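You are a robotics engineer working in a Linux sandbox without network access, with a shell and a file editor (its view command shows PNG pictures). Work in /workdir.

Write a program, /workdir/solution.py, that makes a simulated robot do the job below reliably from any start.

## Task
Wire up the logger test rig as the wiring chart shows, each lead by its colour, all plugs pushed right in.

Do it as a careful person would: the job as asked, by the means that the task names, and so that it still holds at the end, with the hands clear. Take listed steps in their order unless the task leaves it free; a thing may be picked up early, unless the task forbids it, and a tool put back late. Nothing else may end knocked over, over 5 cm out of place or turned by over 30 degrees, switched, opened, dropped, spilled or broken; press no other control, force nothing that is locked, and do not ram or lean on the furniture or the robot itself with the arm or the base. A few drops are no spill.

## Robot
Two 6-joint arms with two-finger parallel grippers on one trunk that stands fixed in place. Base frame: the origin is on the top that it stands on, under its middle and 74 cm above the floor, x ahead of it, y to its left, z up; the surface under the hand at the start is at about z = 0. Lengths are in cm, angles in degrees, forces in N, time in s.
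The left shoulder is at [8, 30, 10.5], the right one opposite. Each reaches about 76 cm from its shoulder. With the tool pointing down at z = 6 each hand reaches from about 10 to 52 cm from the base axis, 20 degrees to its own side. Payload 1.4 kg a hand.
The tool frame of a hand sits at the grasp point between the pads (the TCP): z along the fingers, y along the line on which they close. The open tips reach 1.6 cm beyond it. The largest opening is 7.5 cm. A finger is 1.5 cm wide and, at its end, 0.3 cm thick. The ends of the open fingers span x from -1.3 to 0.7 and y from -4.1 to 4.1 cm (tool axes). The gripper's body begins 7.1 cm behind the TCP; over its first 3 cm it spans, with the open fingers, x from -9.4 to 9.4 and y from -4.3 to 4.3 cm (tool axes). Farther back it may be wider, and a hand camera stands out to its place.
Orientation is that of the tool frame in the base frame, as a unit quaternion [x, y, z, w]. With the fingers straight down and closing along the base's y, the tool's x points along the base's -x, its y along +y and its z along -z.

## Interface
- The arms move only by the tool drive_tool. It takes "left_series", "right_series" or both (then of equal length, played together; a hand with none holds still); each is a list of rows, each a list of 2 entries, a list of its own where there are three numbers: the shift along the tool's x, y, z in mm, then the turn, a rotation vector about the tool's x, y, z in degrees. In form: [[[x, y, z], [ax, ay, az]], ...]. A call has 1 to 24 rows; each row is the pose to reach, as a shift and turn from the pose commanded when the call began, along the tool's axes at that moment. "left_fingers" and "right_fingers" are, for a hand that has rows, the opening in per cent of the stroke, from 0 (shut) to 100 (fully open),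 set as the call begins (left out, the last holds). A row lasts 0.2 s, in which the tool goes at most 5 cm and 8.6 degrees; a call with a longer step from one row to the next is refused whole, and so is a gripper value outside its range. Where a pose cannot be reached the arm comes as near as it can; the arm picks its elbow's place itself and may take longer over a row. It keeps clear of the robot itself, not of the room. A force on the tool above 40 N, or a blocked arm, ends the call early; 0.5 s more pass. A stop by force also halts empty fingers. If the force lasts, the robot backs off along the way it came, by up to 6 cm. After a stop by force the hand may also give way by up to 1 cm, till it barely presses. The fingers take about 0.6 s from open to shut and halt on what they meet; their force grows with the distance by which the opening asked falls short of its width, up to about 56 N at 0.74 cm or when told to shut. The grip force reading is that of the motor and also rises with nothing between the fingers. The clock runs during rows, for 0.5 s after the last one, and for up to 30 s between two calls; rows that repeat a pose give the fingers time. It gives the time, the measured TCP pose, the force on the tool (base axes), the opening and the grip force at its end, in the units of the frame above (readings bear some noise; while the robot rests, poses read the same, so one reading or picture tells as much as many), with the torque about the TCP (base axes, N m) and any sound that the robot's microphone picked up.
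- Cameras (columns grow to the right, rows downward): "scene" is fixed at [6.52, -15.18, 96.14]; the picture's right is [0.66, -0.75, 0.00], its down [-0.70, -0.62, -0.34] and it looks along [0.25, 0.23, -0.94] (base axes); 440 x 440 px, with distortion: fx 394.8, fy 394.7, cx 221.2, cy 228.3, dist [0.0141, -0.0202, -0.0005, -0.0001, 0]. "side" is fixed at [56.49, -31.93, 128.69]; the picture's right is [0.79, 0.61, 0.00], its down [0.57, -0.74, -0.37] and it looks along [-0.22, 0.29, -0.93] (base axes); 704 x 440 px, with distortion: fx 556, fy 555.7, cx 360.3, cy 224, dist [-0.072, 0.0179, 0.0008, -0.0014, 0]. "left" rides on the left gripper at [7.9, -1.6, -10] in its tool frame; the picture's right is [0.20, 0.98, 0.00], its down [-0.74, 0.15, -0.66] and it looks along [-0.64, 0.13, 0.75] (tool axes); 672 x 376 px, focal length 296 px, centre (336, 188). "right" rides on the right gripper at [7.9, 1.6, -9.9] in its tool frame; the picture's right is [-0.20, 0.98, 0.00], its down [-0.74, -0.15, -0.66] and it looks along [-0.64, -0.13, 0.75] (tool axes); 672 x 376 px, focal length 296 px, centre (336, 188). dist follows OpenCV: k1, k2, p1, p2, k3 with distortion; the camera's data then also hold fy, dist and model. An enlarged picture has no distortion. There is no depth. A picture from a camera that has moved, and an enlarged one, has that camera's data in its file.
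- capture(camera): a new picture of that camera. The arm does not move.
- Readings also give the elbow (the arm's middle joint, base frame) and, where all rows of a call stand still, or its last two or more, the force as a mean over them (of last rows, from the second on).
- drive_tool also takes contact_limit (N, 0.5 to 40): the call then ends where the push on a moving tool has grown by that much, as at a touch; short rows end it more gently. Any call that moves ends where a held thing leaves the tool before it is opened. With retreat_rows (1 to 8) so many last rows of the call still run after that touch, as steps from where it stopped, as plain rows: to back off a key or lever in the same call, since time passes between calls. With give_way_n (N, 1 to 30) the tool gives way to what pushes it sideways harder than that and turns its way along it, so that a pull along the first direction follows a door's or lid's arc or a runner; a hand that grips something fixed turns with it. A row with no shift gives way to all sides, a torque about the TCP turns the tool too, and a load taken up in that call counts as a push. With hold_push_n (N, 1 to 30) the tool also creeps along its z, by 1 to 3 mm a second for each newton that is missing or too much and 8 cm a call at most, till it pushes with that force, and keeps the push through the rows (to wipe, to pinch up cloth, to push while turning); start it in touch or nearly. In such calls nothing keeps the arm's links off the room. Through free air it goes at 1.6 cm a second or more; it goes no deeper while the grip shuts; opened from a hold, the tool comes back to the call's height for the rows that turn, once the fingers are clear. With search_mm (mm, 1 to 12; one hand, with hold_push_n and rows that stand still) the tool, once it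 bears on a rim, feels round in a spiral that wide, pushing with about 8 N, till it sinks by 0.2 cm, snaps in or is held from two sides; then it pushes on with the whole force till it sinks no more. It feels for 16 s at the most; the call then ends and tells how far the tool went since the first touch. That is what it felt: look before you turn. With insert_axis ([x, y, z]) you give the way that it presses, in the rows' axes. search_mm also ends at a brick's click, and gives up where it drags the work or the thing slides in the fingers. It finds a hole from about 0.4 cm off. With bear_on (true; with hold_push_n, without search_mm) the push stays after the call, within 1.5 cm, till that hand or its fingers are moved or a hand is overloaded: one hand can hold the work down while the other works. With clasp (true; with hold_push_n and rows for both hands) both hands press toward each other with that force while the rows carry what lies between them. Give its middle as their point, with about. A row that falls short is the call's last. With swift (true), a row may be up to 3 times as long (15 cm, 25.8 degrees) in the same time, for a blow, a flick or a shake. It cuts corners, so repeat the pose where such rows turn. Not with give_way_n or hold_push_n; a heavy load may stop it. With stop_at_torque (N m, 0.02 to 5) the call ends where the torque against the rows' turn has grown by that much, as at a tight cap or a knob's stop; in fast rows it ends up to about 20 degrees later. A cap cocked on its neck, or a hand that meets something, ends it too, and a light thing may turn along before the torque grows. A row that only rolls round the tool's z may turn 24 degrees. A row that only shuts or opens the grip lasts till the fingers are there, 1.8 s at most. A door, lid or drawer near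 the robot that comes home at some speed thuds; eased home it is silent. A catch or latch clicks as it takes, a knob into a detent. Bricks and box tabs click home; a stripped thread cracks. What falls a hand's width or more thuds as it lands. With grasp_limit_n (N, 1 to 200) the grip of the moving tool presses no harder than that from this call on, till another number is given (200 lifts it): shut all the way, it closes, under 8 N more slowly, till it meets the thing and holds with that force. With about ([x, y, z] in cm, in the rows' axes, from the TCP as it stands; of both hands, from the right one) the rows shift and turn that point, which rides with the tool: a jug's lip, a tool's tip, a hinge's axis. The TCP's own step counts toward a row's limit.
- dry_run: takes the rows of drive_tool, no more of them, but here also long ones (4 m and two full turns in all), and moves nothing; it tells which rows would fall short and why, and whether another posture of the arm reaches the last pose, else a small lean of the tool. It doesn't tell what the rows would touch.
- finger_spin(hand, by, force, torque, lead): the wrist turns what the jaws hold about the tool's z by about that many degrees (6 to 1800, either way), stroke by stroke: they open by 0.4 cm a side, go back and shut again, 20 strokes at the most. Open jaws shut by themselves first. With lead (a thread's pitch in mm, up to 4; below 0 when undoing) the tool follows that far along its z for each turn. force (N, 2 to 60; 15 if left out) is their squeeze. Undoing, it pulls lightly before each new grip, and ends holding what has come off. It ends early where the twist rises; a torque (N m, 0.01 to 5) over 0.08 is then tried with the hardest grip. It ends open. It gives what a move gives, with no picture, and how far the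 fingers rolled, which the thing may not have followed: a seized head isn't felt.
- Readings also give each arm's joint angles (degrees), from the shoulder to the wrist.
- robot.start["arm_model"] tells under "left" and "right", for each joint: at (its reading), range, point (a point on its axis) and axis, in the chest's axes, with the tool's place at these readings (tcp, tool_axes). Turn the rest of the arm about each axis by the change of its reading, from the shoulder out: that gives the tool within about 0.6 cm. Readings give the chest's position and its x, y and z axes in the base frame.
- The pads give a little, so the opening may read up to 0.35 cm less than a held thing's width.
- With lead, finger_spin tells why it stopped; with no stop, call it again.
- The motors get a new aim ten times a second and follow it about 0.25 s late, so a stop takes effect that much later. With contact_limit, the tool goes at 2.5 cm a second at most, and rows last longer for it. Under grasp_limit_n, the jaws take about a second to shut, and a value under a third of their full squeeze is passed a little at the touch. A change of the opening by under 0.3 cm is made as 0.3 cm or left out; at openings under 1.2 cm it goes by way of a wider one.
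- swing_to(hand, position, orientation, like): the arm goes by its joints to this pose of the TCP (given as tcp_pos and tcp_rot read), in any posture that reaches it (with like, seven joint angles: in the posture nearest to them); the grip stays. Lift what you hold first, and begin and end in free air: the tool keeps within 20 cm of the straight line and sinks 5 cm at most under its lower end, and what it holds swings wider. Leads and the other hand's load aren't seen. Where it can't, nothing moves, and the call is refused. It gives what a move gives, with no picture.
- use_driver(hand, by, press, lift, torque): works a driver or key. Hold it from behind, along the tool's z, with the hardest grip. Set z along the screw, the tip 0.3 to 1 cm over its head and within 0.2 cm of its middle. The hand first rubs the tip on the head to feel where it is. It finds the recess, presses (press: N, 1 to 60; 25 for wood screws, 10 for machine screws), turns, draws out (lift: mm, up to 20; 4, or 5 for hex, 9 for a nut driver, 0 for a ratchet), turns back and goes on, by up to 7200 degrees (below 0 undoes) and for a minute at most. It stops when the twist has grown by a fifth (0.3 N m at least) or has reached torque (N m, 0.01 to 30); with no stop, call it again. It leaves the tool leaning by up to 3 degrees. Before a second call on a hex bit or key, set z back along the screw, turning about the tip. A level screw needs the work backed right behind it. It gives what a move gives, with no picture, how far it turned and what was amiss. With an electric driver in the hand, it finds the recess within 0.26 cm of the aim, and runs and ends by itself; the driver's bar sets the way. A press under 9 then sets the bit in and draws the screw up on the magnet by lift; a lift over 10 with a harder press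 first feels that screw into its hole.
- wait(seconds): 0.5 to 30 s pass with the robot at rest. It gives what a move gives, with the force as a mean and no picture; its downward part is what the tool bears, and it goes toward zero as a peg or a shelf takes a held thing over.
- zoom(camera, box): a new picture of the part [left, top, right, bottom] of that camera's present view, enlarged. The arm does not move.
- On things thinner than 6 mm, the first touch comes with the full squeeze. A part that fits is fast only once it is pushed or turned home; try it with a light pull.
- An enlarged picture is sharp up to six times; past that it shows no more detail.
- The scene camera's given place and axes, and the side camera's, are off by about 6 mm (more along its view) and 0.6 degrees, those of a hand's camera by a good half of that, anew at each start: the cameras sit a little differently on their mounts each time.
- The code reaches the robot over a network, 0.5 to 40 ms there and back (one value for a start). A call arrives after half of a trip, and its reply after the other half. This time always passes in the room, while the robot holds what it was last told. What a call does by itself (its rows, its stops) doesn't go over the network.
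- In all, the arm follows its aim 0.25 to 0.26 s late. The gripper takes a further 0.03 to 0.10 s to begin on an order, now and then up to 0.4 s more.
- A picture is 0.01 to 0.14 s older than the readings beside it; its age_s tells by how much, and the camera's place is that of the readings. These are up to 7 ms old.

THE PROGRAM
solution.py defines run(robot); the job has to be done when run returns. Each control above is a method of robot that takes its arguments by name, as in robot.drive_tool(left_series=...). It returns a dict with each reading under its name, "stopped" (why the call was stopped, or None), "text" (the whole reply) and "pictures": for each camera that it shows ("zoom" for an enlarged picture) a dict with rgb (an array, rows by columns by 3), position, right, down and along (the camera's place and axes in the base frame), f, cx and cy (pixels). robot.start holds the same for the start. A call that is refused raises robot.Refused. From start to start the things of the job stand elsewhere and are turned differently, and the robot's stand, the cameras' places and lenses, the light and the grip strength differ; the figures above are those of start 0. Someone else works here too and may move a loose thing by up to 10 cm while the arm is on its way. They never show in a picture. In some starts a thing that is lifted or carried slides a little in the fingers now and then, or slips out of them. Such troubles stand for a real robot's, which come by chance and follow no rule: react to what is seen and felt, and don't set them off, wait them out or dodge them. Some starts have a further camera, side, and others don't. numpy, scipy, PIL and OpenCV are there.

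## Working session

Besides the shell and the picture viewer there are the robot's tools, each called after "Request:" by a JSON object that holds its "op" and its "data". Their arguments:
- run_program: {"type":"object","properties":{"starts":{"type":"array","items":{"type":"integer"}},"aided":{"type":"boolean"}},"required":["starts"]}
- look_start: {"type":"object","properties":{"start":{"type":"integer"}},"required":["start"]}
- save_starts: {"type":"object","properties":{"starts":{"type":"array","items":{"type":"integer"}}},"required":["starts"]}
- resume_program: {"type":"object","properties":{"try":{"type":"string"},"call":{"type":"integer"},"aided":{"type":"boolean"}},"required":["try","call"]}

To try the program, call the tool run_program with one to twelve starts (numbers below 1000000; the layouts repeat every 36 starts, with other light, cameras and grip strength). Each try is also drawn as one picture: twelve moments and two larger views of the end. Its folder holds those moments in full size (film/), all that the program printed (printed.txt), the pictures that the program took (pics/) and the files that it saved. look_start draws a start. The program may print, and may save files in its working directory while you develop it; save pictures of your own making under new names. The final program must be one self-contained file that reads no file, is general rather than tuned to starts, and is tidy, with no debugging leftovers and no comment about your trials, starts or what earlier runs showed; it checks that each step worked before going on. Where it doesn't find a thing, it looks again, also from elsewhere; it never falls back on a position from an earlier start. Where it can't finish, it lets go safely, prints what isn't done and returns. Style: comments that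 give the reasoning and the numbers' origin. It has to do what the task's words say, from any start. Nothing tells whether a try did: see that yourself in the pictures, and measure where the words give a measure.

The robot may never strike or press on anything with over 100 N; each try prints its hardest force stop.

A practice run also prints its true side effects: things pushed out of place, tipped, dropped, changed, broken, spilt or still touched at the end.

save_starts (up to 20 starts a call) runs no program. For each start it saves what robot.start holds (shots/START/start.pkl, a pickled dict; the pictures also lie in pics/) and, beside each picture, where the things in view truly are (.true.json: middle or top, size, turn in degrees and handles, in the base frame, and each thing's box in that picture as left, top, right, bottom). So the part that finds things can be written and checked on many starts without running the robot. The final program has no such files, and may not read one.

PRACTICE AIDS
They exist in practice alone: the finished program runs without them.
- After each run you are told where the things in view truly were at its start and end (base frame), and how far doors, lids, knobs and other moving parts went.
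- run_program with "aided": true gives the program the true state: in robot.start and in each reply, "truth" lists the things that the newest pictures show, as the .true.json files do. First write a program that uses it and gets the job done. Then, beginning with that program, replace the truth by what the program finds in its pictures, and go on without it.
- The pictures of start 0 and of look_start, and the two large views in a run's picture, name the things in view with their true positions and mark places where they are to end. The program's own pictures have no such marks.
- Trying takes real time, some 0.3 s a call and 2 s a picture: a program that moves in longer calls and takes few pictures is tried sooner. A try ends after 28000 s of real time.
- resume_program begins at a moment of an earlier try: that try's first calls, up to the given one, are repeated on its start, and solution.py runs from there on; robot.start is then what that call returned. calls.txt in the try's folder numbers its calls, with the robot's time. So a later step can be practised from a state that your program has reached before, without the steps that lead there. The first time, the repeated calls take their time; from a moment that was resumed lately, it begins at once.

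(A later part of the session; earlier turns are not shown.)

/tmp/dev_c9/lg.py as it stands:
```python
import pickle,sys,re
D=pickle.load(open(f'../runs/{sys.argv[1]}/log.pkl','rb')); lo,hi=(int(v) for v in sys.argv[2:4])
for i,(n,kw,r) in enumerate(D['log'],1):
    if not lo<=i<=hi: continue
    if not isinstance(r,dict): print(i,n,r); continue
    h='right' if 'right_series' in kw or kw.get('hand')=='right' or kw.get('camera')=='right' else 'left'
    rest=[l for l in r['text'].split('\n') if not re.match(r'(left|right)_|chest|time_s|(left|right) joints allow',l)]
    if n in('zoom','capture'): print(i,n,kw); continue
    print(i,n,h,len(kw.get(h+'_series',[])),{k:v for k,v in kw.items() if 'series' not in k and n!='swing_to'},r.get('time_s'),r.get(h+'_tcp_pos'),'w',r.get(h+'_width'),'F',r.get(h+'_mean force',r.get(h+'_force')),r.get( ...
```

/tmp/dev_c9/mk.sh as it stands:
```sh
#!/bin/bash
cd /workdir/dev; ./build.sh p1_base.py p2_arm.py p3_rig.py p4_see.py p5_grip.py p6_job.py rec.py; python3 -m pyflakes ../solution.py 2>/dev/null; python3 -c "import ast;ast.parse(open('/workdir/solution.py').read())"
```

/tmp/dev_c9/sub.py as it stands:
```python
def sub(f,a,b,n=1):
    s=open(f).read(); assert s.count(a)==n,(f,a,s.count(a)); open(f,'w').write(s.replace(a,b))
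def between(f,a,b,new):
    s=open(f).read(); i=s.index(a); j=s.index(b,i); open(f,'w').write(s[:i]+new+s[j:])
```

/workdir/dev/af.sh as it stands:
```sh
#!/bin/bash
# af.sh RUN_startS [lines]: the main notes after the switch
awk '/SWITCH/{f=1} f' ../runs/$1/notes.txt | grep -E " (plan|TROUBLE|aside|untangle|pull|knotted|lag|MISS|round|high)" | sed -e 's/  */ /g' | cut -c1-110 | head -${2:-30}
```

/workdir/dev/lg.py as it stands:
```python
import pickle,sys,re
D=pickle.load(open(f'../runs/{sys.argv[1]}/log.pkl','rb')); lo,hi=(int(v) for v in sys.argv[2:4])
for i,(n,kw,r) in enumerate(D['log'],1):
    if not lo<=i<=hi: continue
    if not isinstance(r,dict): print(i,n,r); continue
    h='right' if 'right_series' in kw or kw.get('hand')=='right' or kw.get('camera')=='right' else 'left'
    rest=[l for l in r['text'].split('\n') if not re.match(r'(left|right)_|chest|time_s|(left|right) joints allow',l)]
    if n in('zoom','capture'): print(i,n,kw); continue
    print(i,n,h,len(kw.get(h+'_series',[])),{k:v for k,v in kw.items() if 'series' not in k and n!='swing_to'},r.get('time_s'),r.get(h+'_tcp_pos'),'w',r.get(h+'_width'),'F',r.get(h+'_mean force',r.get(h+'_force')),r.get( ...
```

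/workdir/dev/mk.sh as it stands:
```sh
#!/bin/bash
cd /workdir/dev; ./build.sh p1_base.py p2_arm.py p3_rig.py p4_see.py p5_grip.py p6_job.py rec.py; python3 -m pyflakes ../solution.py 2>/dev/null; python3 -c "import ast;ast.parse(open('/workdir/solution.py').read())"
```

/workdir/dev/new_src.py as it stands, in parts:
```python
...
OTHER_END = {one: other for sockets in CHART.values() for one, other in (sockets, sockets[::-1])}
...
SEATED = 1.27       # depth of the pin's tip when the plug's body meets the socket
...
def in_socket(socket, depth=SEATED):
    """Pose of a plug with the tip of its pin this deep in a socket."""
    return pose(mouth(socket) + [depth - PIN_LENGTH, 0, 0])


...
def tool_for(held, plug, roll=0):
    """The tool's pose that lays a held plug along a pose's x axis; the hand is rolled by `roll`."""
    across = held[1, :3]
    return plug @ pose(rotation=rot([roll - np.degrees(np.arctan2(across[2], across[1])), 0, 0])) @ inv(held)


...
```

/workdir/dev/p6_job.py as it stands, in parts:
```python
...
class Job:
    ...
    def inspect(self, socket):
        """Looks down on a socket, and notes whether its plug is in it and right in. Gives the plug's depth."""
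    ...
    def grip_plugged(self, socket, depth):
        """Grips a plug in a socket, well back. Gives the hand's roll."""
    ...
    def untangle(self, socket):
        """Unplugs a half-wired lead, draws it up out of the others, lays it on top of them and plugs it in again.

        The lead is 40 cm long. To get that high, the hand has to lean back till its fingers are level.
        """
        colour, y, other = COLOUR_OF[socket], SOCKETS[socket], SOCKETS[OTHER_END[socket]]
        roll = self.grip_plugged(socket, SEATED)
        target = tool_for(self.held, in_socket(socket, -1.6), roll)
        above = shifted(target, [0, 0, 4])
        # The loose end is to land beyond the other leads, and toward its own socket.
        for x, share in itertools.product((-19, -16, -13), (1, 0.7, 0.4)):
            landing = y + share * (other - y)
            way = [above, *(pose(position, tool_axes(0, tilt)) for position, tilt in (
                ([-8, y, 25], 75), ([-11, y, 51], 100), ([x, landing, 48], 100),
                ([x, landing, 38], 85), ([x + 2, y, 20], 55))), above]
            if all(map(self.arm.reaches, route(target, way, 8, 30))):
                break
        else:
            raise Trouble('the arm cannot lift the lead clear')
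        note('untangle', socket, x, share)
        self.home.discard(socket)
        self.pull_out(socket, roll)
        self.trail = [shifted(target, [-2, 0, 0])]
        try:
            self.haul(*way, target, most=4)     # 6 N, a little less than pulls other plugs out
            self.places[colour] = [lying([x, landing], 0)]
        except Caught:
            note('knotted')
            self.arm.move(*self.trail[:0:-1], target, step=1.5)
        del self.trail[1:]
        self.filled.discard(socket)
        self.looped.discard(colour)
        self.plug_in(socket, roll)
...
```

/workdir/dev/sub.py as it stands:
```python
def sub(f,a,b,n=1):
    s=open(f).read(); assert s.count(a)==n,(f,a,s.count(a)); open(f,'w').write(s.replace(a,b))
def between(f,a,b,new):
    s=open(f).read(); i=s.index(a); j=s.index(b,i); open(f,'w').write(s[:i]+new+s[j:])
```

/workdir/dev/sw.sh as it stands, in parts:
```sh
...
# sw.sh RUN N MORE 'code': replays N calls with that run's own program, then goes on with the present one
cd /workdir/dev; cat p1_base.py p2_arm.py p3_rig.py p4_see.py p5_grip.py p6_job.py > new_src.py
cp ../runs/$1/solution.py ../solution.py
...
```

```bash
cd /workdir/dev; ./af.sh 042_start79 200 | grep -v " lag 0\.\| lag 1\." | cut -c1-100 | head -70
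```

```text
592 untangle LOGGER GND -19 1
593 pull 5 -0.98 pop 1.08
701 plan SUPPLY GND left plugging [35. 1.8 0. 16. 2.6] 2 cost 0.39 0.90
767 plan SENSOR SCL left plugging [42. 2.1 0. 0. 2.6] 0 cost 0.37 1.00
832 TROUBLE yellow the plug was not where it had been seen
850 TROUBLE yellow the plug was not where it had been seen
858 untangle SENSOR SCL -19 1
859 pull 5 -1.35 pop 1.23
872 lag 2.36 [-9.09 16. 34.45]
873 lag 3.17 [-9.36 16. 36.82]
874 lag 4.64 [-9.64 16. 39.18]
874 knotted
920 TROUBLE yellow the plug was not where it had been seen
941 TROUBLE yellow the plug was not where it had been seen
959 TROUBLE yellow the plug was not where it had been seen
967 untangle SENSOR SCL -19 1
968 pull 5 -1.19 pop 1.23
982 lag 2.96 [-9.36 16. 36.82]
983 TROUBLE yellow stopped in row 3 (left hand): the force on the tool passed its limit at 40 N (the
1024 TROUBLE yellow the plug was not where it had been seen
1040 plan LOGGER TX left plugging [ 35. 1.8 0. -16. 2.05] 0 cost 1.97 2.89
1097 plan RECEIVER RX right plugging [35. 1.8 0. 0. 2.6] 0 cost 0.00 0.00
1148 plan RECEIVER PPS right plugging [35. 1.8 0. 16. 2.6] 2 cost 1.48 1.82
1199 plan LOGGER SDA left plugging [35. 1.8 0. 0. 2.6] 0 cost 0.00 0.00
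1315 round 11
1390 TROUBLE yellow the plug was not where it had been seen
1397 untangle LOGGER SCL -19 1
1398 pull 5 0.92 1.08
1399 pull 8 -1.76 pop 1.08
1497 TROUBLE yellow the plug was not where it had been seen
1524 TROUBLE yellow the plug was not where it had been seen
1554 plan SENSOR SCL left plugging [35. 1.8 0. 0. 2.6] 16 cost 0.00 0.00
1673 round 12
1750 round 14
```

View /workdir/runs/042_start79/film.png

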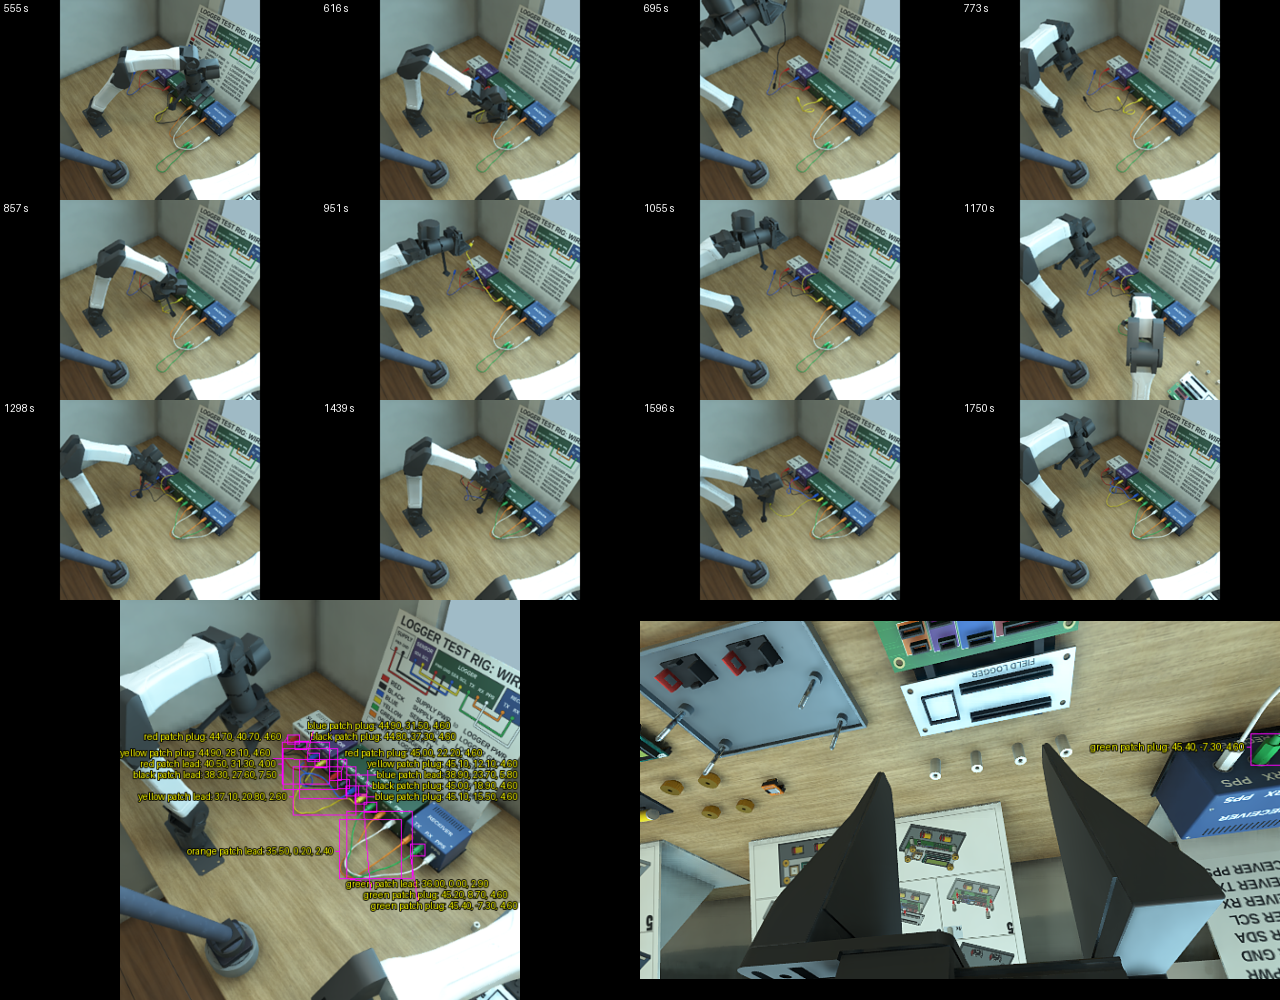

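```bash
cd /workdir/dev; tail -40 ../runs/038_start*/notes.txt | cut -c1-100 | grep -i -E "lag|up|lift" | head -20; python3 lg.py 042_start79 395 404 | cut -c1-200; python3 - <<'E'
import pickle
D=pickle.load(open('../runs/042_start79/log.pkl','rb'))['log']
print(len(D))
for i in range(976,984):
    n,k,r=D[i]; print(i+1,n,r.get('left_tcp_pos'),r.get('left_force'),r.get('left_joint angles'))
E
```

```text
554 lag 2.31 [-12.    6.8  52. ]
556 lag 0.85 [-12.78   8.84  51.56]
557 lag 0.79 [-13.56  10.89  51.11]
558 lag 0.83 [-14.33  12.93  50.67]
559 lag 0.85 [-15.11  14.98  50.22]
560 lag 0.97 [-15.89  17.02  49.78]
561 lag 0.97 [-16.67  19.07  49.33]
562 lag 1.04 [-17.44  21.11  48.89]
563 lag 1.10 [-18.22  23.16  48.44]
564 lag 1.07 [-19.   25.2  48. ]
566 lag 0.92 [-19.   25.2  46. ]
567 lag 0.94 [-19.   25.2  44. ]
568 lag 0.88 [-19.   25.2  42. ]
569 lag 0.79 [-19.   25.2  40. ]
570 lag 0.73 [-19.   25.2  38. ]
395 drive_tool left 4 {} 420.7 [39.27, 24.03, 8.41] w 1.23 F [-0.6, 0.4, -0.1]   
396 drive_tool left 4 {} 422.0 [40.85, 22.17, 8.54] w 1.23 F [0.2, 0.8, -0.4]   
397 drive_tool left 3 {} 423.1 [41.02, 22.26, 7.19] w 1.23 F [-0.6, -0.5, 0.9]   
398 drive_tool left 3 {} 424.3 [40.95, 22.36, 5.67] w 1.23 F [-0.1, -0.5, 1.1]   
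399 capture {'camera': 'left'}
400 zoom {'camera': 'left', 'box': [275, 124, 405, 197]}
401 drive_tool left 4 {} 425.7 [42.02, 22.24, 5.56] w 1.23 F [-3.1, 0.0, -1.2]   
402 drive_tool left 2 {} 426.7 [42.12, 22.52, 5.57] w 1.23 F [-1.1, 0.5, -0.4]   
403 drive_tool left 2 {} 427.6 [42.14, 22.16, 5.54] w 1.23 F [0.5, 0.2, -0.6]   
404 drive_tool left 2 {} 428.5 [42.07, 22.3, 5.51] w 1.23 F [0.2, -0.1, -1.0]   
1751
977 drive_tool [38.21, 27.96, 24.71] [-0.2, 0.5, 0.2] [7.5, -38.7, 0.0, 132.8, 11.5, 99.1, 6.0]
978 drive_tool [37.94, 28.02, 27.03] [-0.1, -0.1, -1.6] [7.6, -39.7, 0.0, 129.9, 13.0, 99.3, 5.8]
979 drive_tool [37.57, 28.08, 29.26] [-0.3, -0.1, -1.3] [7.7, -40.4, 0.0, 126.7, 14.8, 99.5, 5.7]
980 drive_tool [37.42, 28.11, 31.26] [0.8, -0.3, -1.7] [7.9, -40.4, 0.0, 123.8, 15.8, 99.8, 5.2]
981 drive_tool [37.15, 27.96, 32.71] [-0.3, -0.3, -2.6] [8.3, -39.9, 0.0, 120.4, 18.4, 99.8, 5.1]
982 drive_tool [36.92, 27.56, 33.71] [-0.3, -0.8, -4.4] [9.2, -39.1, 0.0, 117.3, 21.1, 100.1, 5.0]
983 drive_tool [36.57, 27.51, 34.69] [0.0, 0.0, 0.0] [9.4, -38.8, 0.0, 114.6, 23.6, 100.1, 5.0]
984 drive_tool [36.57, 27.63, 34.67] [0.3, 0.1, 0.5] [9.0, -38.8, 0.0, 114.6, 23.5, 99.9, 5.0]
```

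```bash
cd /workdir/dev; python3 - <<'E'
import pickle
D=pickle.load(open('../runs/042_start79/log.pkl','rb'))['log']
print(D[982][2]['text'][:900]); print(D[982][2]['stopped'], D[982][2]['left_width'], D[982][2].get('heard'))
for i in range(983,992):
    n,k,r=D[i]; print(i+1,n,r.get('left_tcp_pos'),r.get('left_width'),r.get('heard'))
E
grep -E "^(98|99|100)[0-9] " ../runs/042_start79/notes.txt | cut -c1-120
```

```text
time_s: 1055.1
left_tcp_pos: [36.57, 27.51, 34.69]
left_tcp_rot: [-0.027, 0.761, -0.014, 0.648]
left_force: [0.0, 0.0, 0.0]
left_ft_torque: [0.01, -0.02, -0.02]
left_width: 0.0
left_gripper_force: 41.3
left_joint angles: [9.4, -38.8, 0.0, 114.6, 23.6, 100.1, 5.0]
left_elbow: [-8.3, 32.4, 31.1]
right_tcp_pos: [27.94, -37.0, 17.57]
right_tcp_rot: [-0.032, 0.993, -0.023, 0.114]
right_force: [0.6, -0.4, 0.3]
right_ft_torque: [0.05, 0.03, 0.0]
right_width: 7.5
right_gripper_force: 0.1
right_joint angles: [-15.2, -11.1, 0.0, 102.2, 75.6, 88.7, -18.7]
right_elbow: [3.02, -29.19, 36.41]
left joints allow a turn about the tool's z of: [120.0, -110.0]
chest position: [-0.0, -0.01, 10.51]
chest axes: [[1.0, 0.0, 0.0], [0.0, 1.0, 0.0], [0.0, 0.0, 1.0]]
stops so far: 1, the hardest at 40 N
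stopped in row 3 (left hand): the force on the tool passed its limit at 40 N (the readings are from after the st
stopped in row 3 (left hand): the force on the tool passed its limit at 40 N (the readings are from after the stop); the commanded pose is now the measured one 0.0 None
984 drive_tool [36.57, 27.63, 34.67] 2.31 None
985 drive_tool [31.77, 27.77, 35.33] 2.31 None
986 drive_tool [42.57, 28.53, 12.49] 7.5 None
987 capture None None None
988 zoom None None None
989 drive_tool [42.49, 35.58, 12.52] 7.5 None
990 capture None None None
991 zoom None None None
992 drive_tool [42.61, 21.19, 12.45] 7.5 None
981 lag 1.58 [-9.09 16.   34.45]
982 lag 2.96 [-9.36 16.   36.82]
983 TROUBLE yellow stopped in row 3 (left hand): the force on the tool passed its limit at 40 N (the readings are from a
988 inspect SENSOR SCL 1.58 0.27 0.00
991 inspect SENSOR SCL 1.54 0.31 0.00
994 inspect SENSOR SCL 1.47 0.33 0.00
997 find yellow [(0.91, [-2.0, 6.3]), (0.76, [-2.0, 10.4])]
1000 find yellow [(0.91, [-2.0, 6.3]), (0.76, [-2.0, 10.4]), (0.68, [-1.6, 3.8])]
1003 find yellow [(1.06, [-1.0, 12.5]), (1.02, [-2.4, 7.7]), (0.91, [-2.0, 6.3]), (0.68, [-1.6, 3.8])]
1006 find yellow [(1.0, [-1.7, 13.2]), (0.93, [-2.3, 6.6]), (0.84, [-3.5, 7.1]), (0.84, [-2.2, -1.8])]
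1009 find yellow [(1.0, [-1.7, 13.2]), (1.0, [-1.0, 10.4]), (0.98, [-2.4, 5.2]), (0.85, [-2.9, 4.2])]
```

```bash
cd /workdir/dev; python3 - <<'E'
from sub import *
sub('p6_job.py','''        roll = self.grip_plugged(socket, SEATED)
        target = tool_for(self.held, in_socket(socket, -1.6), roll)
        above''','''        self.inspect(OTHER_END[socket])
        if OTHER_END[socket] in self.filled:        # the plug that gave trouble has got in after all
            return
        roll = self.grip_plugged(socket, SEATED)
        target = tool_for(self.held, in_socket(socket, -1.6), roll)
        above''')
sub('p6_job.py','''most=4)     # 6 N, a little less than pulls other plugs out''','''most=3)     # about 4.5 N; 6 N would lever the plug out of the fingers''')
E
cat p3_rig.py
```

```text
# ---------------------------------------------------------------------------------------------
# Finding the rig, and the arms' errors with it
# ---------------------------------------------------------------------------------------------

FRONT_SCALE = 16        # px per cm at which the rig's front is searched


def ring_pattern(levels, radius, blur):
    """A round pattern whose brightness is given as (out to this radius, level) pairs."""
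    half = int(radius * FRONT_SCALE)
    fine = (np.arange(-4 * half - 2, 4 * half + 2) + 0.5) / (4 * FRONT_SCALE)
    distance = np.hypot(*np.meshgrid(fine, fine))
    pattern = np.select([distance < reach for reach, _ in levels], [level for _, level in levels])
    pattern = cv2.resize(pattern.astype(np.float32), (2 * half + 1,) * 2, interpolation=cv2.INTER_AREA)
    return cv2.GaussianBlur(pattern, (0, 0), blur * FRONT_SCALE)


def socket_pattern(on_white, blur, size=1.0):
    """A black disc of radius 0.78 with a bright rim, and a bright ring round the 0.22 hole."""
    levels = [(0.22, 0.1), (0.30, 0.6), (0.78, 0.0), (0.87, 0.8), (9, 0.9 if on_white else 0.2)]
    return ring_pattern([(reach * size, level) for reach, level in levels], 1.15 * size, blur)


def front_picture(view, origin, height):
    """Grey picture of an upright plane 90 cm wide from its top left corner, and a pixel's place."""
    across, down = np.array([0, -1, 0]) / FRONT_SCALE, np.array([0, 0, -1]) / FRONT_SCALE
    grey = cv2.cvtColor(view.rgb, cv2.COLOR_RGB2GRAY).astype(np.float32)
    # Smoothed to the search's own scale, so that thin rings do not fall between its pixels.
    nearest = abs(origin[0] - view.T[0, 3]) + 3
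    grey = cv2.GaussianBlur(grey, (0, 0), max(0.3, 0.4 * view.f / nearest / FRONT_SCALE))
    flat = view.flatten(grey, origin, across, down, (90 * FRONT_SCALE, int(height * FRONT_SCALE)))
    return flat, lambda column, row: origin + column * across + row * down


def peak(scores, row, column):
    """Place of a maximum to a fraction of a pixel, from a parabola through its neighbours."""
    def vertex(a, b, c):
        return 0.5 * (a - c) / min(a - 2 * b + c, -1e-6)
    return column + vertex(*scores[row, column - 1:column + 2]), row + vertex(*scores[row - 1:row + 2, column])


def socket_candidates(view):
    """Pixels that look like sockets on an upright front somewhere ahead of the robot."""
    # Any plane will do: a wrong one only changes the sockets' size.
    flat, place = front_picture(view, np.array([view.T[0, 3] + 25, view.T[1, 3] + 45, 16]), 26)
    best = np.zeros(flat.shape, np.float32)
    for size, on_white in itertools.product((0.65, 0.75, 0.87, 1.0, 1.15, 1.32, 1.52), (False, True)):
        pattern = socket_pattern(on_white, 0.06, size)
        half = len(pattern) // 2
        scores = cv2.matchTemplate(flat, pattern, cv2.TM_CCOEFF_NORMED)
        best = np.maximum(best, np.pad(scores, half))
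    dark = cv2.erode(flat, np.ones((13, 13))) < 0.45 * np.median(view.rgb)     # not the wood's grain
    rows, columns = np.nonzero((best == ndimage.maximum_filter(best, 21)) & (best > 0.6) & dark)
    pixels = view.project(np.array([place(c, r) for r, c in zip(rows, columns)]).reshape(-1, 3))
    return pixels[view.inside(pixels, 5)]


def match_row(view):
    """Names the sockets in a picture by their uneven spacing; gives [(index, pixel)].

    Rays through sockets, cut at the sockets' height, give the row as seen from above, but for a
    distortion that comes of the camera's unknown error. So the row is grown from two neighbours,
    each further socket being expected from the last few.
    """
    pixels = socket_candidates(view)
    rays = view.rays(pixels)
    pixels, rays = pixels[rays[:, 2] < -0.1], rays[rays[:, 2] < -0.1]
    spots = (view.T[:3, 3] + rays * ((SOCKET_Z - view.T[2, 3]) / rays[:, 2:])) @ [1, 1j, 0]
    row = LANDMARKS[:len(SOCKETS), 1]
    guesses = []
    for a, b in itertools.permutations(range(len(spots)), 2):
        span = (spots[a] - spots[b]) / 3.4j
        if not 0.7 < abs(span) < 1.4 or abs(np.angle(span, deg=True)) > 25:
            continue
        for first in np.flatnonzero(np.diff(row) > -4):
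            hits = {first: a, first + 1: b}
            for index in sorted(set(range(len(row))) - set(hits), key=lambda i: abs(i - first - 0.5)):
                near, *_, far = sorted(hits, key=lambda i: abs(i - index))[:3]
                share = (row[index] - row[near]) / (row[near] - row[far])
                gaps = np.abs(spots[hits[near]] + share * (spots[hits[near]] - spots[hits[far]]) - spots)
                if gaps.min() < min(0.2 + 0.05 * abs(row[index] - row[near]), 0.7):
                    hits[index] = gaps.argmin()
            guesses.append(set(hits.items()))
    best = max(guesses, key=len, default=set())
    rival = max((len(guess) for guess in guesses if not guess & best), default=0)
    return [(index, pixels[k]) for index, k in best] if len(best) >= max(8, rival + 2) else []


def find_landmarks(view, within):
    """Sockets and screws no farther than `within` from where they are expected: [(index, pixel)]."""
    top = SOCKET_Z + 3.5
    flat, place = front_picture(view, np.array([0, 45, top]), top + 2)
    found = []
    for index, mark in enumerate(LANDMARKS):
        ray = mark - view.T[:3, 3]
        distance = np.linalg.norm(ray)
        if ray[0] / distance < 0.45 or not view.inside(view.project(mark), 1.2 * view.f / distance):
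            continue
        blur = max(0.04, 0.6 * distance / view.f)       # the lens spreads a point over about a pixel
        if index < len(SOCKETS):
            if list(SOCKETS)[index] in view.filled:
                continue
            pattern, least = socket_pattern(index < 2, blur), 0.72
        else:
            pattern, least = ring_pattern([(0.24, 1.0), (9, 0.0)], 0.45, blur), 0.8
        half = len(pattern) // 2
        reach = half + int(within * FRONT_SCALE) + 1
        column, row = round((45 - mark[1]) * FRONT_SCALE), round((top - mark[2]) * FRONT_SCALE)
        scores = cv2.matchTemplate(flat[row - reach:row + reach + 1, column - reach:column + reach + 1],
                                   pattern, cv2.TM_CCOEFF_NORMED)
        r, c = np.unravel_index(scores.argmax(), scores.shape)
        if scores[r, c] > least and 0 < min(r, c) and max(r, c) < len(scores) - 1:
            c, r = peak(scores, r, c)
            found.append((index, view.project(place(column - reach + half + c, row - reach + half + r))))
    return found


class Calibration:
    """Fits one arm's errors, and with them its place before the rig, to all landmarks it has seen."""
    # Each picture is off a little on its own (degrees at each joint): play, and the readings' rounding.
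    PLAY = np.array([0.08, 0.03, 0.03, 0.06, 0.06, 0.06])

    def __init__(self, arm):
        self.arm = arm
        self.count = 0          # of all views taken in
        self.sightings = []     # those since the rig last may have moved
        self.prior = Arm.USUAL, np.diag(Arm.SPREAD ** -2.0)     # what was known before them: errors, inverse covariance
        self.information = self.prior[1]

    def linearise(self, view, found):
        """Pixel residuals of a view's landmarks, and their slopes by the arm's errors."""
        arm = self.arm
        view.T, base = arm.camera_of(view), arm.base
        marks = LANDMARKS[[index for index, _ in found]]
        _, axes, points = arm.chain(arm.true_joints(view.joints, view.lash))

        def turns(axes, points):
            return np.radians(np.cross(axes[None], marks[:, None] - points))

        def shifts(axes):
            return np.broadcast_to(axes, (len(marks), 3, 3))

        joints = turns(axes @ base[:3, :3].T, apply(base, points))
        camera = view.T[:3, :3].T
        motions = np.concatenate([shifts(np.eye(3)), turns(np.eye(3), base[:3, 3]), joints,
                                  joints[:, 1:4] * arm.gravity(view.joints)[:, None],
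                                  shifts(camera), turns(camera, view.T[:3, 3])], axis=1)
        slopes = -view.slopes(marks) @ motions.transpose(0, 2, 1)
        return (view.project(marks) - [pixel for _, pixel in found]).ravel(), slopes.reshape(2 * len(marks), -1)

    def weights(self, view, residuals, slopes, noise):
        """Inverse covariance of a view's residuals: pixel noise plus play, outliers counting less."""
        play = slopes[:, Arm.OFFSETS] * self.PLAY
        spread = np.full(len(residuals), noise * np.sqrt(view.f / 296))
        for _ in range(3):
            W = np.linalg.inv(np.diag(spread ** 2) + play @ play.T)
            own = np.linalg.norm((spread ** 2 * (W @ residuals)).reshape(-1, 2), axis=1).repeat(2)
            spread = np.maximum(spread, own / 1.5)
        return W

    def fit(self, sightings, noises):
        """One Gauss-Newton step for each pixel noise given: a large one first keeps the steps tame."""
        arm = self.arm
        for noise in noises:
            expected, H = self.prior
            g = H @ (arm.errors - expected)
            for view, found in sightings:
                residuals, slopes = self.linearise(view, found)
                weighted = slopes.T @ self.weights(view, residuals, slopes, noise)
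                H, g = H + weighted @ slopes, g + weighted @ residuals
            arm.errors, self.information = arm.errors - np.linalg.solve(H, g), H

    def loosen(self):
        """The rig slides under a push of some 17 N. After one, its place is in doubt by 0.5 cm and 1 degree."""
        x, y = np.radians(self.arm.errors[:2])      # how the robot's place changes as the rig turns
        motions = np.zeros((3, len(Arm.USUAL)))
        motions[:, [0, 1, 5]] = [0.5, 0, 0], [0, 0.2, 0], [-y, x, 1]
        self.prior = self.arm.errors, np.linalg.inv(np.linalg.inv(self.information) + motions.T @ motions)
        self.sightings, self.information = [], self.prior[1]

    def place(self, view, found):
        """Sets the view's pose, with the share of its residuals that is the play's."""
        arm = self.arm
        residuals, slopes = self.linearise(view, found)
        weights = self.weights(view, residuals, slopes, 0.15)
        view.play = -self.PLAY ** 2 * (slopes[:, Arm.OFFSETS].T @ weights @ residuals)
        joints = arm.true_joints(view.joints, view.lash)
        view.T = arm.base @ arm.chain(joints + view.play)[0] @ inv(arm.base @ arm.chain(joints)[0]) @ view.T

    def add(self, view, within):
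        """Takes in a view's landmarks, if it shows any. The first view needs no guess of the rig's place."""
        if not self.count:
            row = match_row(view)
            if not row:
                return False
            self.fit([(view, row)], (100, 100, 100, 2, 2, 2))
            view.T, within = self.arm.camera_of(view), 0.8
        found = find_landmarks(view, within)
        if len(found) < (3 if self.count < 6 else 1):
            return False
        kept = copy.copy(view)
        kept.rgb = None     # only its geometry is needed from here on
        self.sightings.append((kept, found))
        self.count += 1
        self.fit(self.sightings, (3, 0.15, 0.15) if len(self.sightings) < 8 else (0.15,))
        self.place(view, found)
        return True
```

```bash
cd /workdir/dev; cat p4_see.py
```

```text
# ---------------------------------------------------------------------------------------------
# Seeing leads and plugs
# ---------------------------------------------------------------------------------------------

# A plug's frame: x along the pin, origin in the front face of its six-sided body, which lies on a
# flat at roll 0. Behind the body a cone narrows to the cable.
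BODY_LENGTH, BODY_CORNER, BODY_FLAT = 2.55, 0.693, 0.6
CONE_LENGTH, CONE_WIDE, CONE_NARROW = 0.89, 0.40, 0.28
PIN_LENGTH, PIN_RADIUS, CABLE_RADIUS = 1.35, 0.17, 0.2
SEATED = 1.27       # depth of the pin's tip when the plug's body meets the socket

# A finger in the tool's frame, from its tip to its root, as (z, x of its front edge, thickness).
# Its pad is flat and its rear edge straight. Measured in pictures from the other hand's camera.
FINGER = np.array([[1.57, -0.45, 0.3], [0, -1.9, 0.65], [-2, -3.7, 1.1], [-4, -5.9, 1.9],
                   [-5.3, -9.4, 2.5], [-8, -9.4, 2.8]])
FINGER_REAR = 0.75

# Each paint as a stretch in the plane of log(red / green) and log(blue / green), from its glossy to
# its matt look. The bench's wood is the origin, which takes out the camera's colour cast.
PAINTS = {'wood': ((0.0, 0.05), (0.05, -0.15)), 'grey': ((-0.06, 0.24), (-0.28, 0.38)),
          'red': ((0.35, 0.27), (1.4, 0.0)), 'orange': ((0.24, -0.1), (0.62, -1.4)),
          'yellow': ((-0.06, -0.45), (0.0, -2.0)), 'green': ((-0.6, -0.05), (-1.4, -0.5)),
          'blue': ((-0.5, 0.68), (-1.0, 1.2))}


def bench_points(view, height, step=1):
    """Where the rays through the picture's pixels meet a level plane."""
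    rows, columns = view.rgb.shape[:2]
    rays = view.rays(np.stack(np.meshgrid(np.arange(0, columns, step), np.arange(0, rows, step)), axis=-1))
    return view.T[:3, 3] + rays * ((height - view.T[2, 3]) / np.minimum(rays[..., 2:], -1e-3))


def outline(view, shapes, margin=0):
    """Mask of convex shapes, each given by points in the rig's frame, grown by `margin` pixels."""
    mask = np.zeros(view.rgb.shape[:2], np.uint8)
    for points in shapes:
        hull = cv2.convexHull(np.clip(view.project(points), -1e5, 1e5).astype(np.float32))
        cv2.fillConvexPoly(mask, np.round(hull * 16).astype(np.int32), 1, shift=4)
    return cv2.dilate(mask, np.ones((2 * margin + 1,) * 2)) > 0


def finger_shapes(tool, opening):
    """Both fingers as convex pieces."""
    cuts = [[[x, y + opening / 2, z] for x in (front, FINGER_REAR) for y in (0, thickness)]
            for z, front, thickness in FINGER]
    return [apply(tool, np.array(a + b) * [1, side, 1]) for a, b in zip(cuts, cuts[1:]) for side in (1, -1)]


def behind_fingers(view, points):
    """Whether a finger is in the way from the camera to each point."""
    camera = view.arm.camera_on_tool
    local = apply(camera @ inv(view.T), points)
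    rays = camera[:3, 3] - local
    x, y, z = (local[:, None] + rays[:, None] * np.arange(0.005, 0.6, 0.005)[:, None]).transpose(2, 0, 1)
    depth, front, thickness = FINGER[::-1].T
    within = (z < depth[-1]) & (x < FINGER_REAR) & (x > np.interp(z, depth, front))
    beside = np.abs(y) - view.opening / 2
    return (within & (beside > 0) & (beside < np.interp(z, depth, thickness))).any(axis=1)


def blind(view):
    """The part of a picture in which the hand, the rig or a plug in it hides the bench."""
    shapes = finger_shapes(view.T @ inv(view.arm.camera_on_tool), view.opening)
    # The rig goes in as short lengths, since parts of it may lie behind the camera.
    (front, right, _), (back, left, top) = RIG_BOX + [[-0.5, -0.5, 0], [0, 0.5, 0]]
    cuts = np.linspace(right, left, 15)
    lengths = [np.array(list(itertools.product((front, back), ends, (0, top)))) for ends in zip(cuts, cuts[1:])]
    lengths += [shape for socket in view.filled for shape in plug_shapes(in_socket(socket))[:2]]
    shapes += [corners for corners in lengths if apply(inv(view.T), corners)[:, 2].min() > 0.5]
    return outline(view, shapes, int(view.f / 130))


def wood_colour(view):
    """Mean look of the bench before the rig, or None if the picture shows too little of it."""
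    points = bench_points(view, 0, 4)
    bare = (np.abs(points[..., :2] - [-13, 5]) < [13, 33]).all(axis=-1) & ~blind(view)[::4, ::4]
    return np.median(view.rgb[::4, ::4][bare], axis=0) if bare.mean() > 0.1 else None


def paint_shares(rgb, wood):
    """For each lead's colour, and for the wood, how surely each pixel shows it (0 to 1)."""
    logs = np.log(cv2.GaussianBlur(rgb.astype(np.float32), (0, 0), 0.7) / np.float32(wood) + 0.03)
    chroma = (logs[..., 0] - logs[..., 1]) + 1j * (logs[..., 2] - logs[..., 1])
    weights = {}
    for name, (glossy, matt) in PAINTS.items():
        glossy, run = complex(*glossy), complex(*matt) - complex(*glossy)
        distance = np.abs(chroma - glossy - run * np.clip(((chroma - glossy) / run).real, 0, 1))
        weights[name] = np.exp(-distance / 0.04)
    # Below a third of the wood's brightness, a weak tint is grain or stray light on something black.
    light = logs.mean(axis=-1)
    weights['grey'] += np.exp(-np.maximum(light + 1.25, 0) / 0.06 - np.maximum(np.abs(chroma) - 0.35, 0) / 0.04)
    total = sum(weights.values()) + 1e-30
    shares = {name: weight / total for name, weight in weights.items()}
    grey = shares.pop('grey')
    # White in the shade and black in a gleam are both about as bright as the wood.
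    shares['white'] = grey * np.clip((light + 0.65) / 0.3, 0, 1)
    shares['black'] = grey * np.clip((0.35 - light) / 0.3, 0, 1)
    return shares


def plug_shapes(T, cable=1.0):
    """A plug's body, its cone, the start of its cable and its pin, as convex pieces."""
    angles = np.radians(np.arange(6) * 60)
    ring = np.c_[np.zeros(6), np.cos(angles), np.sin(angles)]
    end = BODY_LENGTH + CONE_LENGTH
    pieces = [((0, BODY_CORNER), (BODY_LENGTH, BODY_CORNER)), ((BODY_LENGTH, CONE_WIDE), (end, CONE_NARROW)),
              ((end, CABLE_RADIUS), (end + cable, CABLE_RADIUS)), ((0, PIN_RADIUS), (-PIN_LENGTH, PIN_RADIUS))]
    return [apply(T, np.vstack([ring * radius - [back, 0, 0] for back, radius in piece])) for piece in pieces]


def lying(middle, yaw):
    """Pose of a plug that lies flat on the bench."""
    return pose([middle[0], middle[1], BODY_FLAT], rot([0, 0, yaw])) @ pose([BODY_LENGTH / 2, 0, 0])


def mouth(socket):
    return np.array([0, SOCKETS[socket], SOCKET_Z])


def in_socket(socket, depth=SEATED):
    """Pose of a plug with the tip of its pin this deep in a socket."""
    return pose(mouth(socket) + [depth - PIN_LENGTH, 0, 0])


def middle_of(plug):
    return apply(plug, [-BODY_LENGTH / 2, 0, 0])


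def apart(plug, other):
    return np.linalg.norm(middle_of(plug) - middle_of(other))


def times_at(plug, others):
    """How many of some poses are this plug's, to within its own width."""
    return sum(apart(plug, other) < 1.2 for other in others)


def match_outline(view, share, guesses, reach):
    """Slides the outline of each guessed plug over the picture, `reach` cm at most.

    The score is the share of the colour inside the outline less that in a band round it.
    Gives the best score, its guess, and the shift in pixels.
    """
    middle = middle_of(guesses[0])
    scale = view.f / apply(inv(view.T), middle)[2] / 12        # pixels to a cell; a cell is 1/12 cm
    half, slide = 42, int(reach * 12)
    centre = view.project(middle)
    warp = np.c_[scale * np.eye(2), centre - scale * (half + slide)]
    smooth = cv2.GaussianBlur(share, (0, 0), scale / 2) if scale > 1.5 else share
    patch = cv2.warpAffine(smooth, warp, (2 * (half + slide) + 1,) * 2, flags=cv2.INTER_LINEAR | cv2.WARP_INVERSE_MAP)
    best = (-1, None, None)
    for guess in guesses:
        body, tail = np.zeros((2, 2 * half + 1, 2 * half + 1), np.uint8)
        for mask, points in zip((body, tail, tail), plug_shapes(guess)):
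            hull = cv2.convexHull(((view.project(points) - centre) / scale + half).astype(np.float32))
            cv2.fillConvexPoly(mask, np.round(hull * 16).astype(np.int32), 1, shift=4)
        inside = body | tail
        band = cv2.dilate(body, np.ones((9, 9))) & ~cv2.dilate(inside, np.ones((3, 3))) & 1
        tail &= ~body
        pattern = 0.8 * body / max(body.sum(), 1) + 0.2 * tail / max(tail.sum(), 1) - band / max(band.sum(), 1)
        _, score, _, at = cv2.minMaxLoc(cv2.matchTemplate(patch, pattern.astype(np.float32), cv2.TM_CCORR))
        if score > best[0]:
            best = (score, guess, (np.array(at) - slide) * scale)
    return best


def thickness_of(mask):
    return cv2.distanceTransform(mask.astype(np.uint8), cv2.DIST_L2, 5)


def spot_plugs(view, colours, least=0.55):
    """Plugs of these colours that lie on the bench: [(score, colour, pose)], the best first."""
    points = bench_points(view, BODY_FLAT)
    per_cm = view.f / apply(inv(view.T), points)[..., 2]
    distance = np.linalg.norm(points - view.T[:3, 3], axis=-1)
    # Left out: far or grazing parts of the view, and whatever is over 4 cm wide, like circuit boards.
    bulky = thickness_of((view.shares['wood'] < 0.5) & ~view.blind) > 2 * per_cm
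    usable = (distance < min(50, 3 * view.T[2, 3])) & (thickness_of(~bulky) > 2.5 * per_cm)
    if {'black', 'white'} & set(colours):
        rivals = sorted({*colours, 'black', 'white'})       # a black plug gleams, so these two compete
    else:
        rivals = colours
    found = []
    for colour in rivals:
        share = np.where(view.blind, 0, view.shares[colour]).astype(np.float32)
        thickness = usable * thickness_of(share > 0.5) / per_cm     # a plug is thrice as thick as a cable
        for _ in range(8):
            at = np.unravel_index(thickness.argmax(), thickness.shape)
            if thickness[at] < 0.3:
                break
            seed, yaws = points[at], np.arange(-180, 180, 15)
            for reach in (1.2, 0.4):
                thickness[(np.abs(points[..., 0] - seed[0]) < 1) & (np.abs(points[..., 1] - seed[1]) < 1)] = 0
                score, guess, shift = match_outline(view, share, [lying(seed, yaw) for yaw in yaws], reach)
                ray = view.rays(view.project(seed) + shift)
                seed = view.T[:3, 3] + ray * (BODY_FLAT - view.T[2, 3]) / ray[2]
                yaws = heading(guess) + np.arange(-9, 10, 3)
                if score < least - 0.15:
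                    break
            if score > least:
                found.append((score, colour, lying(seed, heading(guess))))
    found.sort(key=lambda item: -item[0])
    return [item for k, item in enumerate(found)
            if item[1] in colours and all(apart(item[2], other[2]) > 1.1 for other in found[:k])]


def plug_edges(camera):
    """Points on a plug's edges that face a camera (given in the plug's frame), and the edges' directions."""
    angles = np.radians(np.arange(7) * 60)
    front = np.c_[np.zeros(7), np.cos(angles), np.sin(angles)] * BODY_CORNER
    rear = front - [BODY_LENGTH, 0, 0]
    normals = (front[:-1] + front[1:]) / 2
    facing = ((camera - normals) * normals).sum(axis=1) > 0.4
    edges = []
    for k in range(6):
        if facing[k] or facing[k - 1]:
            edges.append((front[k], rear[k], 10))
        if facing[k] or camera[0] > 0:
            edges.append((front[k], front[k + 1], 5))
        if facing[k] or camera[0] < -BODY_LENGTH:
            edges.append((rear[k], rear[k + 1], 5))
    across = np.cross([1, 0, 0], camera)
    across /= np.linalg.norm(across)
    for side in (across, -across):
        edges.append((side * CONE_WIDE - [BODY_LENGTH, 0, 0], side * CONE_NARROW - [BODY_LENGTH + CONE_LENGTH, 0, 0], 5))
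        edges.append((side * PIN_RADIUS + [0.3, 0, 0], side * PIN_RADIUS + [PIN_LENGTH - PIN_RADIUS, 0, 0], 4))
    points = np.vstack([a + np.outer((np.arange(n) + 1) / (n + 1), b - a) for a, b, n in edges])
    directions = np.vstack([np.tile((b - a) / np.linalg.norm(b - a), (n, 1)) for a, b, n in edges])
    # The plug hides a point if the ray from it to the camera passes through cable, cone or body.
    rays = (camera - points) / np.linalg.norm(camera - points, axis=1, keepdims=True)
    way = points[:, None] + rays[:, None] * np.arange(0.15, 3, 0.1)[:, None]
    radius = np.interp(-way[..., 0] - BODY_LENGTH, [-BODY_LENGTH, 0, 0.01, CONE_LENGTH, CONE_LENGTH + 0.01],
                       [0.58, 0.58, CONE_WIDE - 0.04, CONE_NARROW - 0.04, CABLE_RADIUS], left=0)
    seen = (np.hypot(way[..., 1], way[..., 2]) > radius).all(axis=1)
    return points[seen], directions[seen]


def edge_profiles(view, points, directions, reach):
    """How sharply the picture changes across each expected edge, up to `reach` pixels to either side.

    Gives the offsets in pixels, the sharpness at each, and the edges' normals in the picture.
    """
    pixels = view.project(points)
    along = view.project(points + 0.01 * directions) - pixels
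    along /= np.linalg.norm(along, axis=1, keepdims=True) + 1e-9
    normals = along @ [[0, 1], [-1, 0]]
    offsets = np.arange(-reach - 0.5, reach + 1, 0.5)
    grid = (pixels[:, None, None] + offsets[:, None, None] * normals[:, None, None]
            + np.linspace(-1, 1, 5)[:, None] * view.f / 400 * along[:, None, None]).astype(np.float32)
    lines = cv2.remap(view.tones, grid.reshape(len(points), -1, 2), None, cv2.INTER_LINEAR,
                      borderMode=cv2.BORDER_REPLICATE).reshape(*grid.shape[:3], 3).mean(axis=2)
    return offsets[1:-1], np.linalg.norm(lines[:, 2:] - lines[:, :-2], axis=-1), normals


def pull_of_edges(offsets, sharpness, expected, spread):
    """Where each edge lies, taken as the sharpness near where it is expected, and how strong it is there."""
    peaks = np.maximum(sharpness - ndimage.uniform_filter1d(sharpness, 15, axis=1), 0)
    peaks = np.minimum(peaks.max(axis=1, keepdims=True), 0.25) * peaks / (peaks.max(axis=1, keepdims=True) + 1e-6)
    weights = np.sqrt(peaks + 1e-9) * (peaks > 0.02) * np.exp(-0.5 * ((offsets - expected[:, None]) / spread) ** 2)
    total = weights.sum(axis=1) + 1e-9
    return weights @ offsets / total, total


def edge_terms(view, plug, axes, width):
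    """For the edges of a plug that a view shows: how they move with the plug, and their profiles."""
    points, directions = plug_edges(apply(inv(plug), view.T[:3, 3]))
    points, directions = apply(plug, points), directions @ plug[:3, :3].T
    seen = view.inside(view.project(points), 3) & ~behind_fingers(view, points)
    if seen.sum() < 20:
        return None
    points, directions = points[seen], directions[seen]
    offsets, sharpness, normals = edge_profiles(view, points, directions, 3 * width + 4)
    motions = np.concatenate([np.broadcast_to(axes, (len(points), 3, 3)),
                              np.radians(np.cross(axes, points[:, None] - middle_of(plug)))], axis=1)
    return np.einsum('np,npk,njk->nj', normals, view.slopes(points), motions), offsets, sharpness, width


def fit_plug(views, guess, spread, start=0.15):
    """Draws a plug's model onto the edges in some pictures.

    `spread` is the doubt in the guess, as shifts (cm) and turns (degrees) about the plug's middle;
    edges pull from `start` cm off at first. Gives the pose, and how well the edges agree (0 to 1).
    """
    middle = pose([-BODY_LENGTH / 2, 0, 0])
    prior, change, plug = np.diag(np.asarray(spread, float) ** -2), np.zeros(6), guess
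    firsts = [max(start * view.f / np.linalg.norm(guess[:3, 3] - view.T[:3, 3]), 1.5) for view in views]
    for widths in np.geomspace(firsts, 1.2, 5):
        terms = [edge_terms(view, plug, guess[:3, :3].T, width) for view, width in zip(views, widths)]
        if not any(terms):
            return guess, 0.0
        step = np.zeros(6)
        for _ in range(6):
            H, g, strengths = prior, -prior @ change, []
            for J, offsets, sharpness, width in filter(None, terms):
                found, strength = pull_of_edges(offsets, sharpness, J @ step, width)
                weighted = J.T * strength / (strength + 0.3) / width ** 2
                H, g, strengths = H + weighted @ J, g + weighted @ found, np.r_[strengths, strength]
            step = np.linalg.solve(H, g)
        change = change + step
        plug = guess @ middle @ nudge(change) @ inv(middle)
    return plug, float(np.mean(np.minimum(strengths / 1.5, 1)))


def best_fit(views, guesses, spread):
    """Fits a plug from one guess after the other, till the edges agree as they do only for the truth."""
    best = guesses[0], 0.0
    for guess in guesses:
        best = max(best, fit_plug(views, guess, spread), key=lambda fit: fit[1])
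        if best[1] > 0.85:
            break
    return best


def sample(view, image, points):
    """An image's values where a view shows these points; 0 outside it."""
    pixels = view.project(points).astype(np.float32)
    return cv2.remap(image.astype(np.float32), pixels.reshape(1, -1, 2), None, cv2.INTER_LINEAR).reshape(pixels.shape[:-1])


def colour_share(view, colour, plug, backs=(0.2, BODY_LENGTH - 0.2), radius=0.4):
    """The share of a colour on what a view shows of a plug's body, or of another stretch of its axis."""
    across = np.cross(plug[:3, 0], view.T[:3, 3] - plug[:3, 3])
    axis = apply(plug, np.outer(np.linspace(*backs, 8), [-1, 0, 0]))
    points = np.vstack([axis + across / np.linalg.norm(across) * aside for aside in (-radius, 0, radius)])
    points = points[~behind_fingers(view, points)]
    return float(sample(view, view.shares[colour], points).mean()) if len(points) else 0.0


def cable_share(view, colour, plug):
    """The same behind the plug's cone. The cable tells a plug from a spacer or a part of a circuit board."""
    return colour_share(view, colour, plug, (3.4, 4.6), 0.08)


def surroundings(view, plug):
    """The share of bare wood in a band 1 cm wide round a plug."""
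    per_cm = view.f / np.linalg.norm(plug[:3, 3] - view.T[:3, 3])
    near, far = (outline(view, plug_shapes(plug), int(margin * per_cm)) for margin in (0.25, 1.0))
    band = far & ~near & ~view.blind
    return view.shares['wood'][band].mean() if band.any() else 0.0


def lying_plugs(view, colour):
    """What may be loose plugs of one colour: [(merit, pose)]. One in full view has a merit over 1.2."""
    found = []
    for score, _, guess in spot_plugs(view, [colour], 0.42):
        plug, edges = fit_plug([view], guess, [0.3, 0.3, 0.03, 10, 1, 6])
        if view.inside(view.project(apply(plug, [[-3.5, 0, 0], [0.5, 0, 0]]))).all():
            merit = 0.5 * score + 0.7 * edges + 0.2 * surroundings(view, plug) + 0.25 * cable_share(view, colour, plug)
            found.append((merit, plug))
    return found


def distinct(sightings):
    """The best sighting of each plug, the best first."""
    ranked = sorted(sightings, key=lambda sighting: -sighting[0])
    return [(merit, plug) for k, (merit, plug) in enumerate(ranked)
            if all(apart(plug, other) > 1.1 for _, other in ranked[:k])]


def locate(views, colour, near):
    """The pose of the plug that several views show near a guess, and how well its edges agree.

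    It may rest on a cable, so each sighting is tried at several heights along its ray.
    """
    fits = []
    for view in views:
        seen = [plug for _, _, plug in spot_plugs(view, [colour], 0.4) if apart(plug, near) < 2.5]
        if not seen:
            continue
        flat, camera = min(seen, key=lambda plug: apart(plug, near)), view.T[:3, 3]
        fits.append(fit_plug(views, flat, [0.3, 0.3, 0.03, 10, 1, 6]))
        if fits[-1][1] > 0.8:
            break
        ray = (camera - middle_of(flat)) / (camera[2] - BODY_FLAT)
        raised = [pose(middle_of(flat) + ray * height, rot([0, 0, heading(flat) + turn]) @ rot([0, pitch, 0]))
                  @ pose([BODY_LENGTH / 2, 0, 0]) for height in np.arange(0.2, 5, 0.3)
                  for pitch in (-30, -15, 0, 15, 30, 45) for turn in (-12, 0, 12)]
        raised.sort(key=lambda plug: -sum(colour_share(other, colour, plug) for other in views))
        plug, edges = best_fit(views, raised[:6], [0.3, 0.3, 0.3, 30, 10, 8])
        fits.append((plug, edges - 0.05))       # with more freedom anything fits a little better
    return max(fits, key=lambda fit: fit[1], default=(near, 0.0))


def cable_points(views, plug):
    """Points on the leads round a loose plug, and the colour of each.

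    A point counts if two views show the same colour there and none shows bare bench. The plug itself
    is left out; it hides what lies before and behind it, as the hand and the rig do.
    """
    level = np.arange(-11, 11, 0.2)
    points = np.stack(np.meshgrid(level, level, np.arange(0.2, 7.5, 0.2)), -1).reshape(-1, 3) + middle_of(plug) * [1, 1, 0]
    votes = np.zeros((len(points), len(CHART)), np.int8)
    for view in views:
        per_cm = view.f / np.linalg.norm(plug[:3, 3] - view.T[:3, 3])
        known = ~view.blind & ~outline(view, plug_shapes(plug, 0), int(0.15 * per_cm))
        bare = known & (thickness_of(view.shares['wood'] > 0.4) > 0.1 * per_cm)
        labels = np.select([bare, known & (view.shares['wood'] < 0.4)],
                           [-2, np.argmax([view.shares[colour] for colour in CHART], axis=0)], -1)
        pixels = np.round(view.project(points)).astype(int)
        seen = np.full(len(points), -1)
        inside = view.inside(pixels)
        seen[inside] = labels[pixels[inside, 1], pixels[inside, 0]]
        votes += seen[:, None] == np.arange(len(CHART))
        points, votes = points[seen > -2], votes[seen > -2]
    solid = votes.max(axis=1) > 1
    return points[solid], np.array(list(CHART))[votes[solid].argmax(axis=1)]
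```

```bash
cd /workdir/dev; ./mk.sh; mkdir -p old/c11; cp p?_*.py old/c11/
```

```text
(no output)
```

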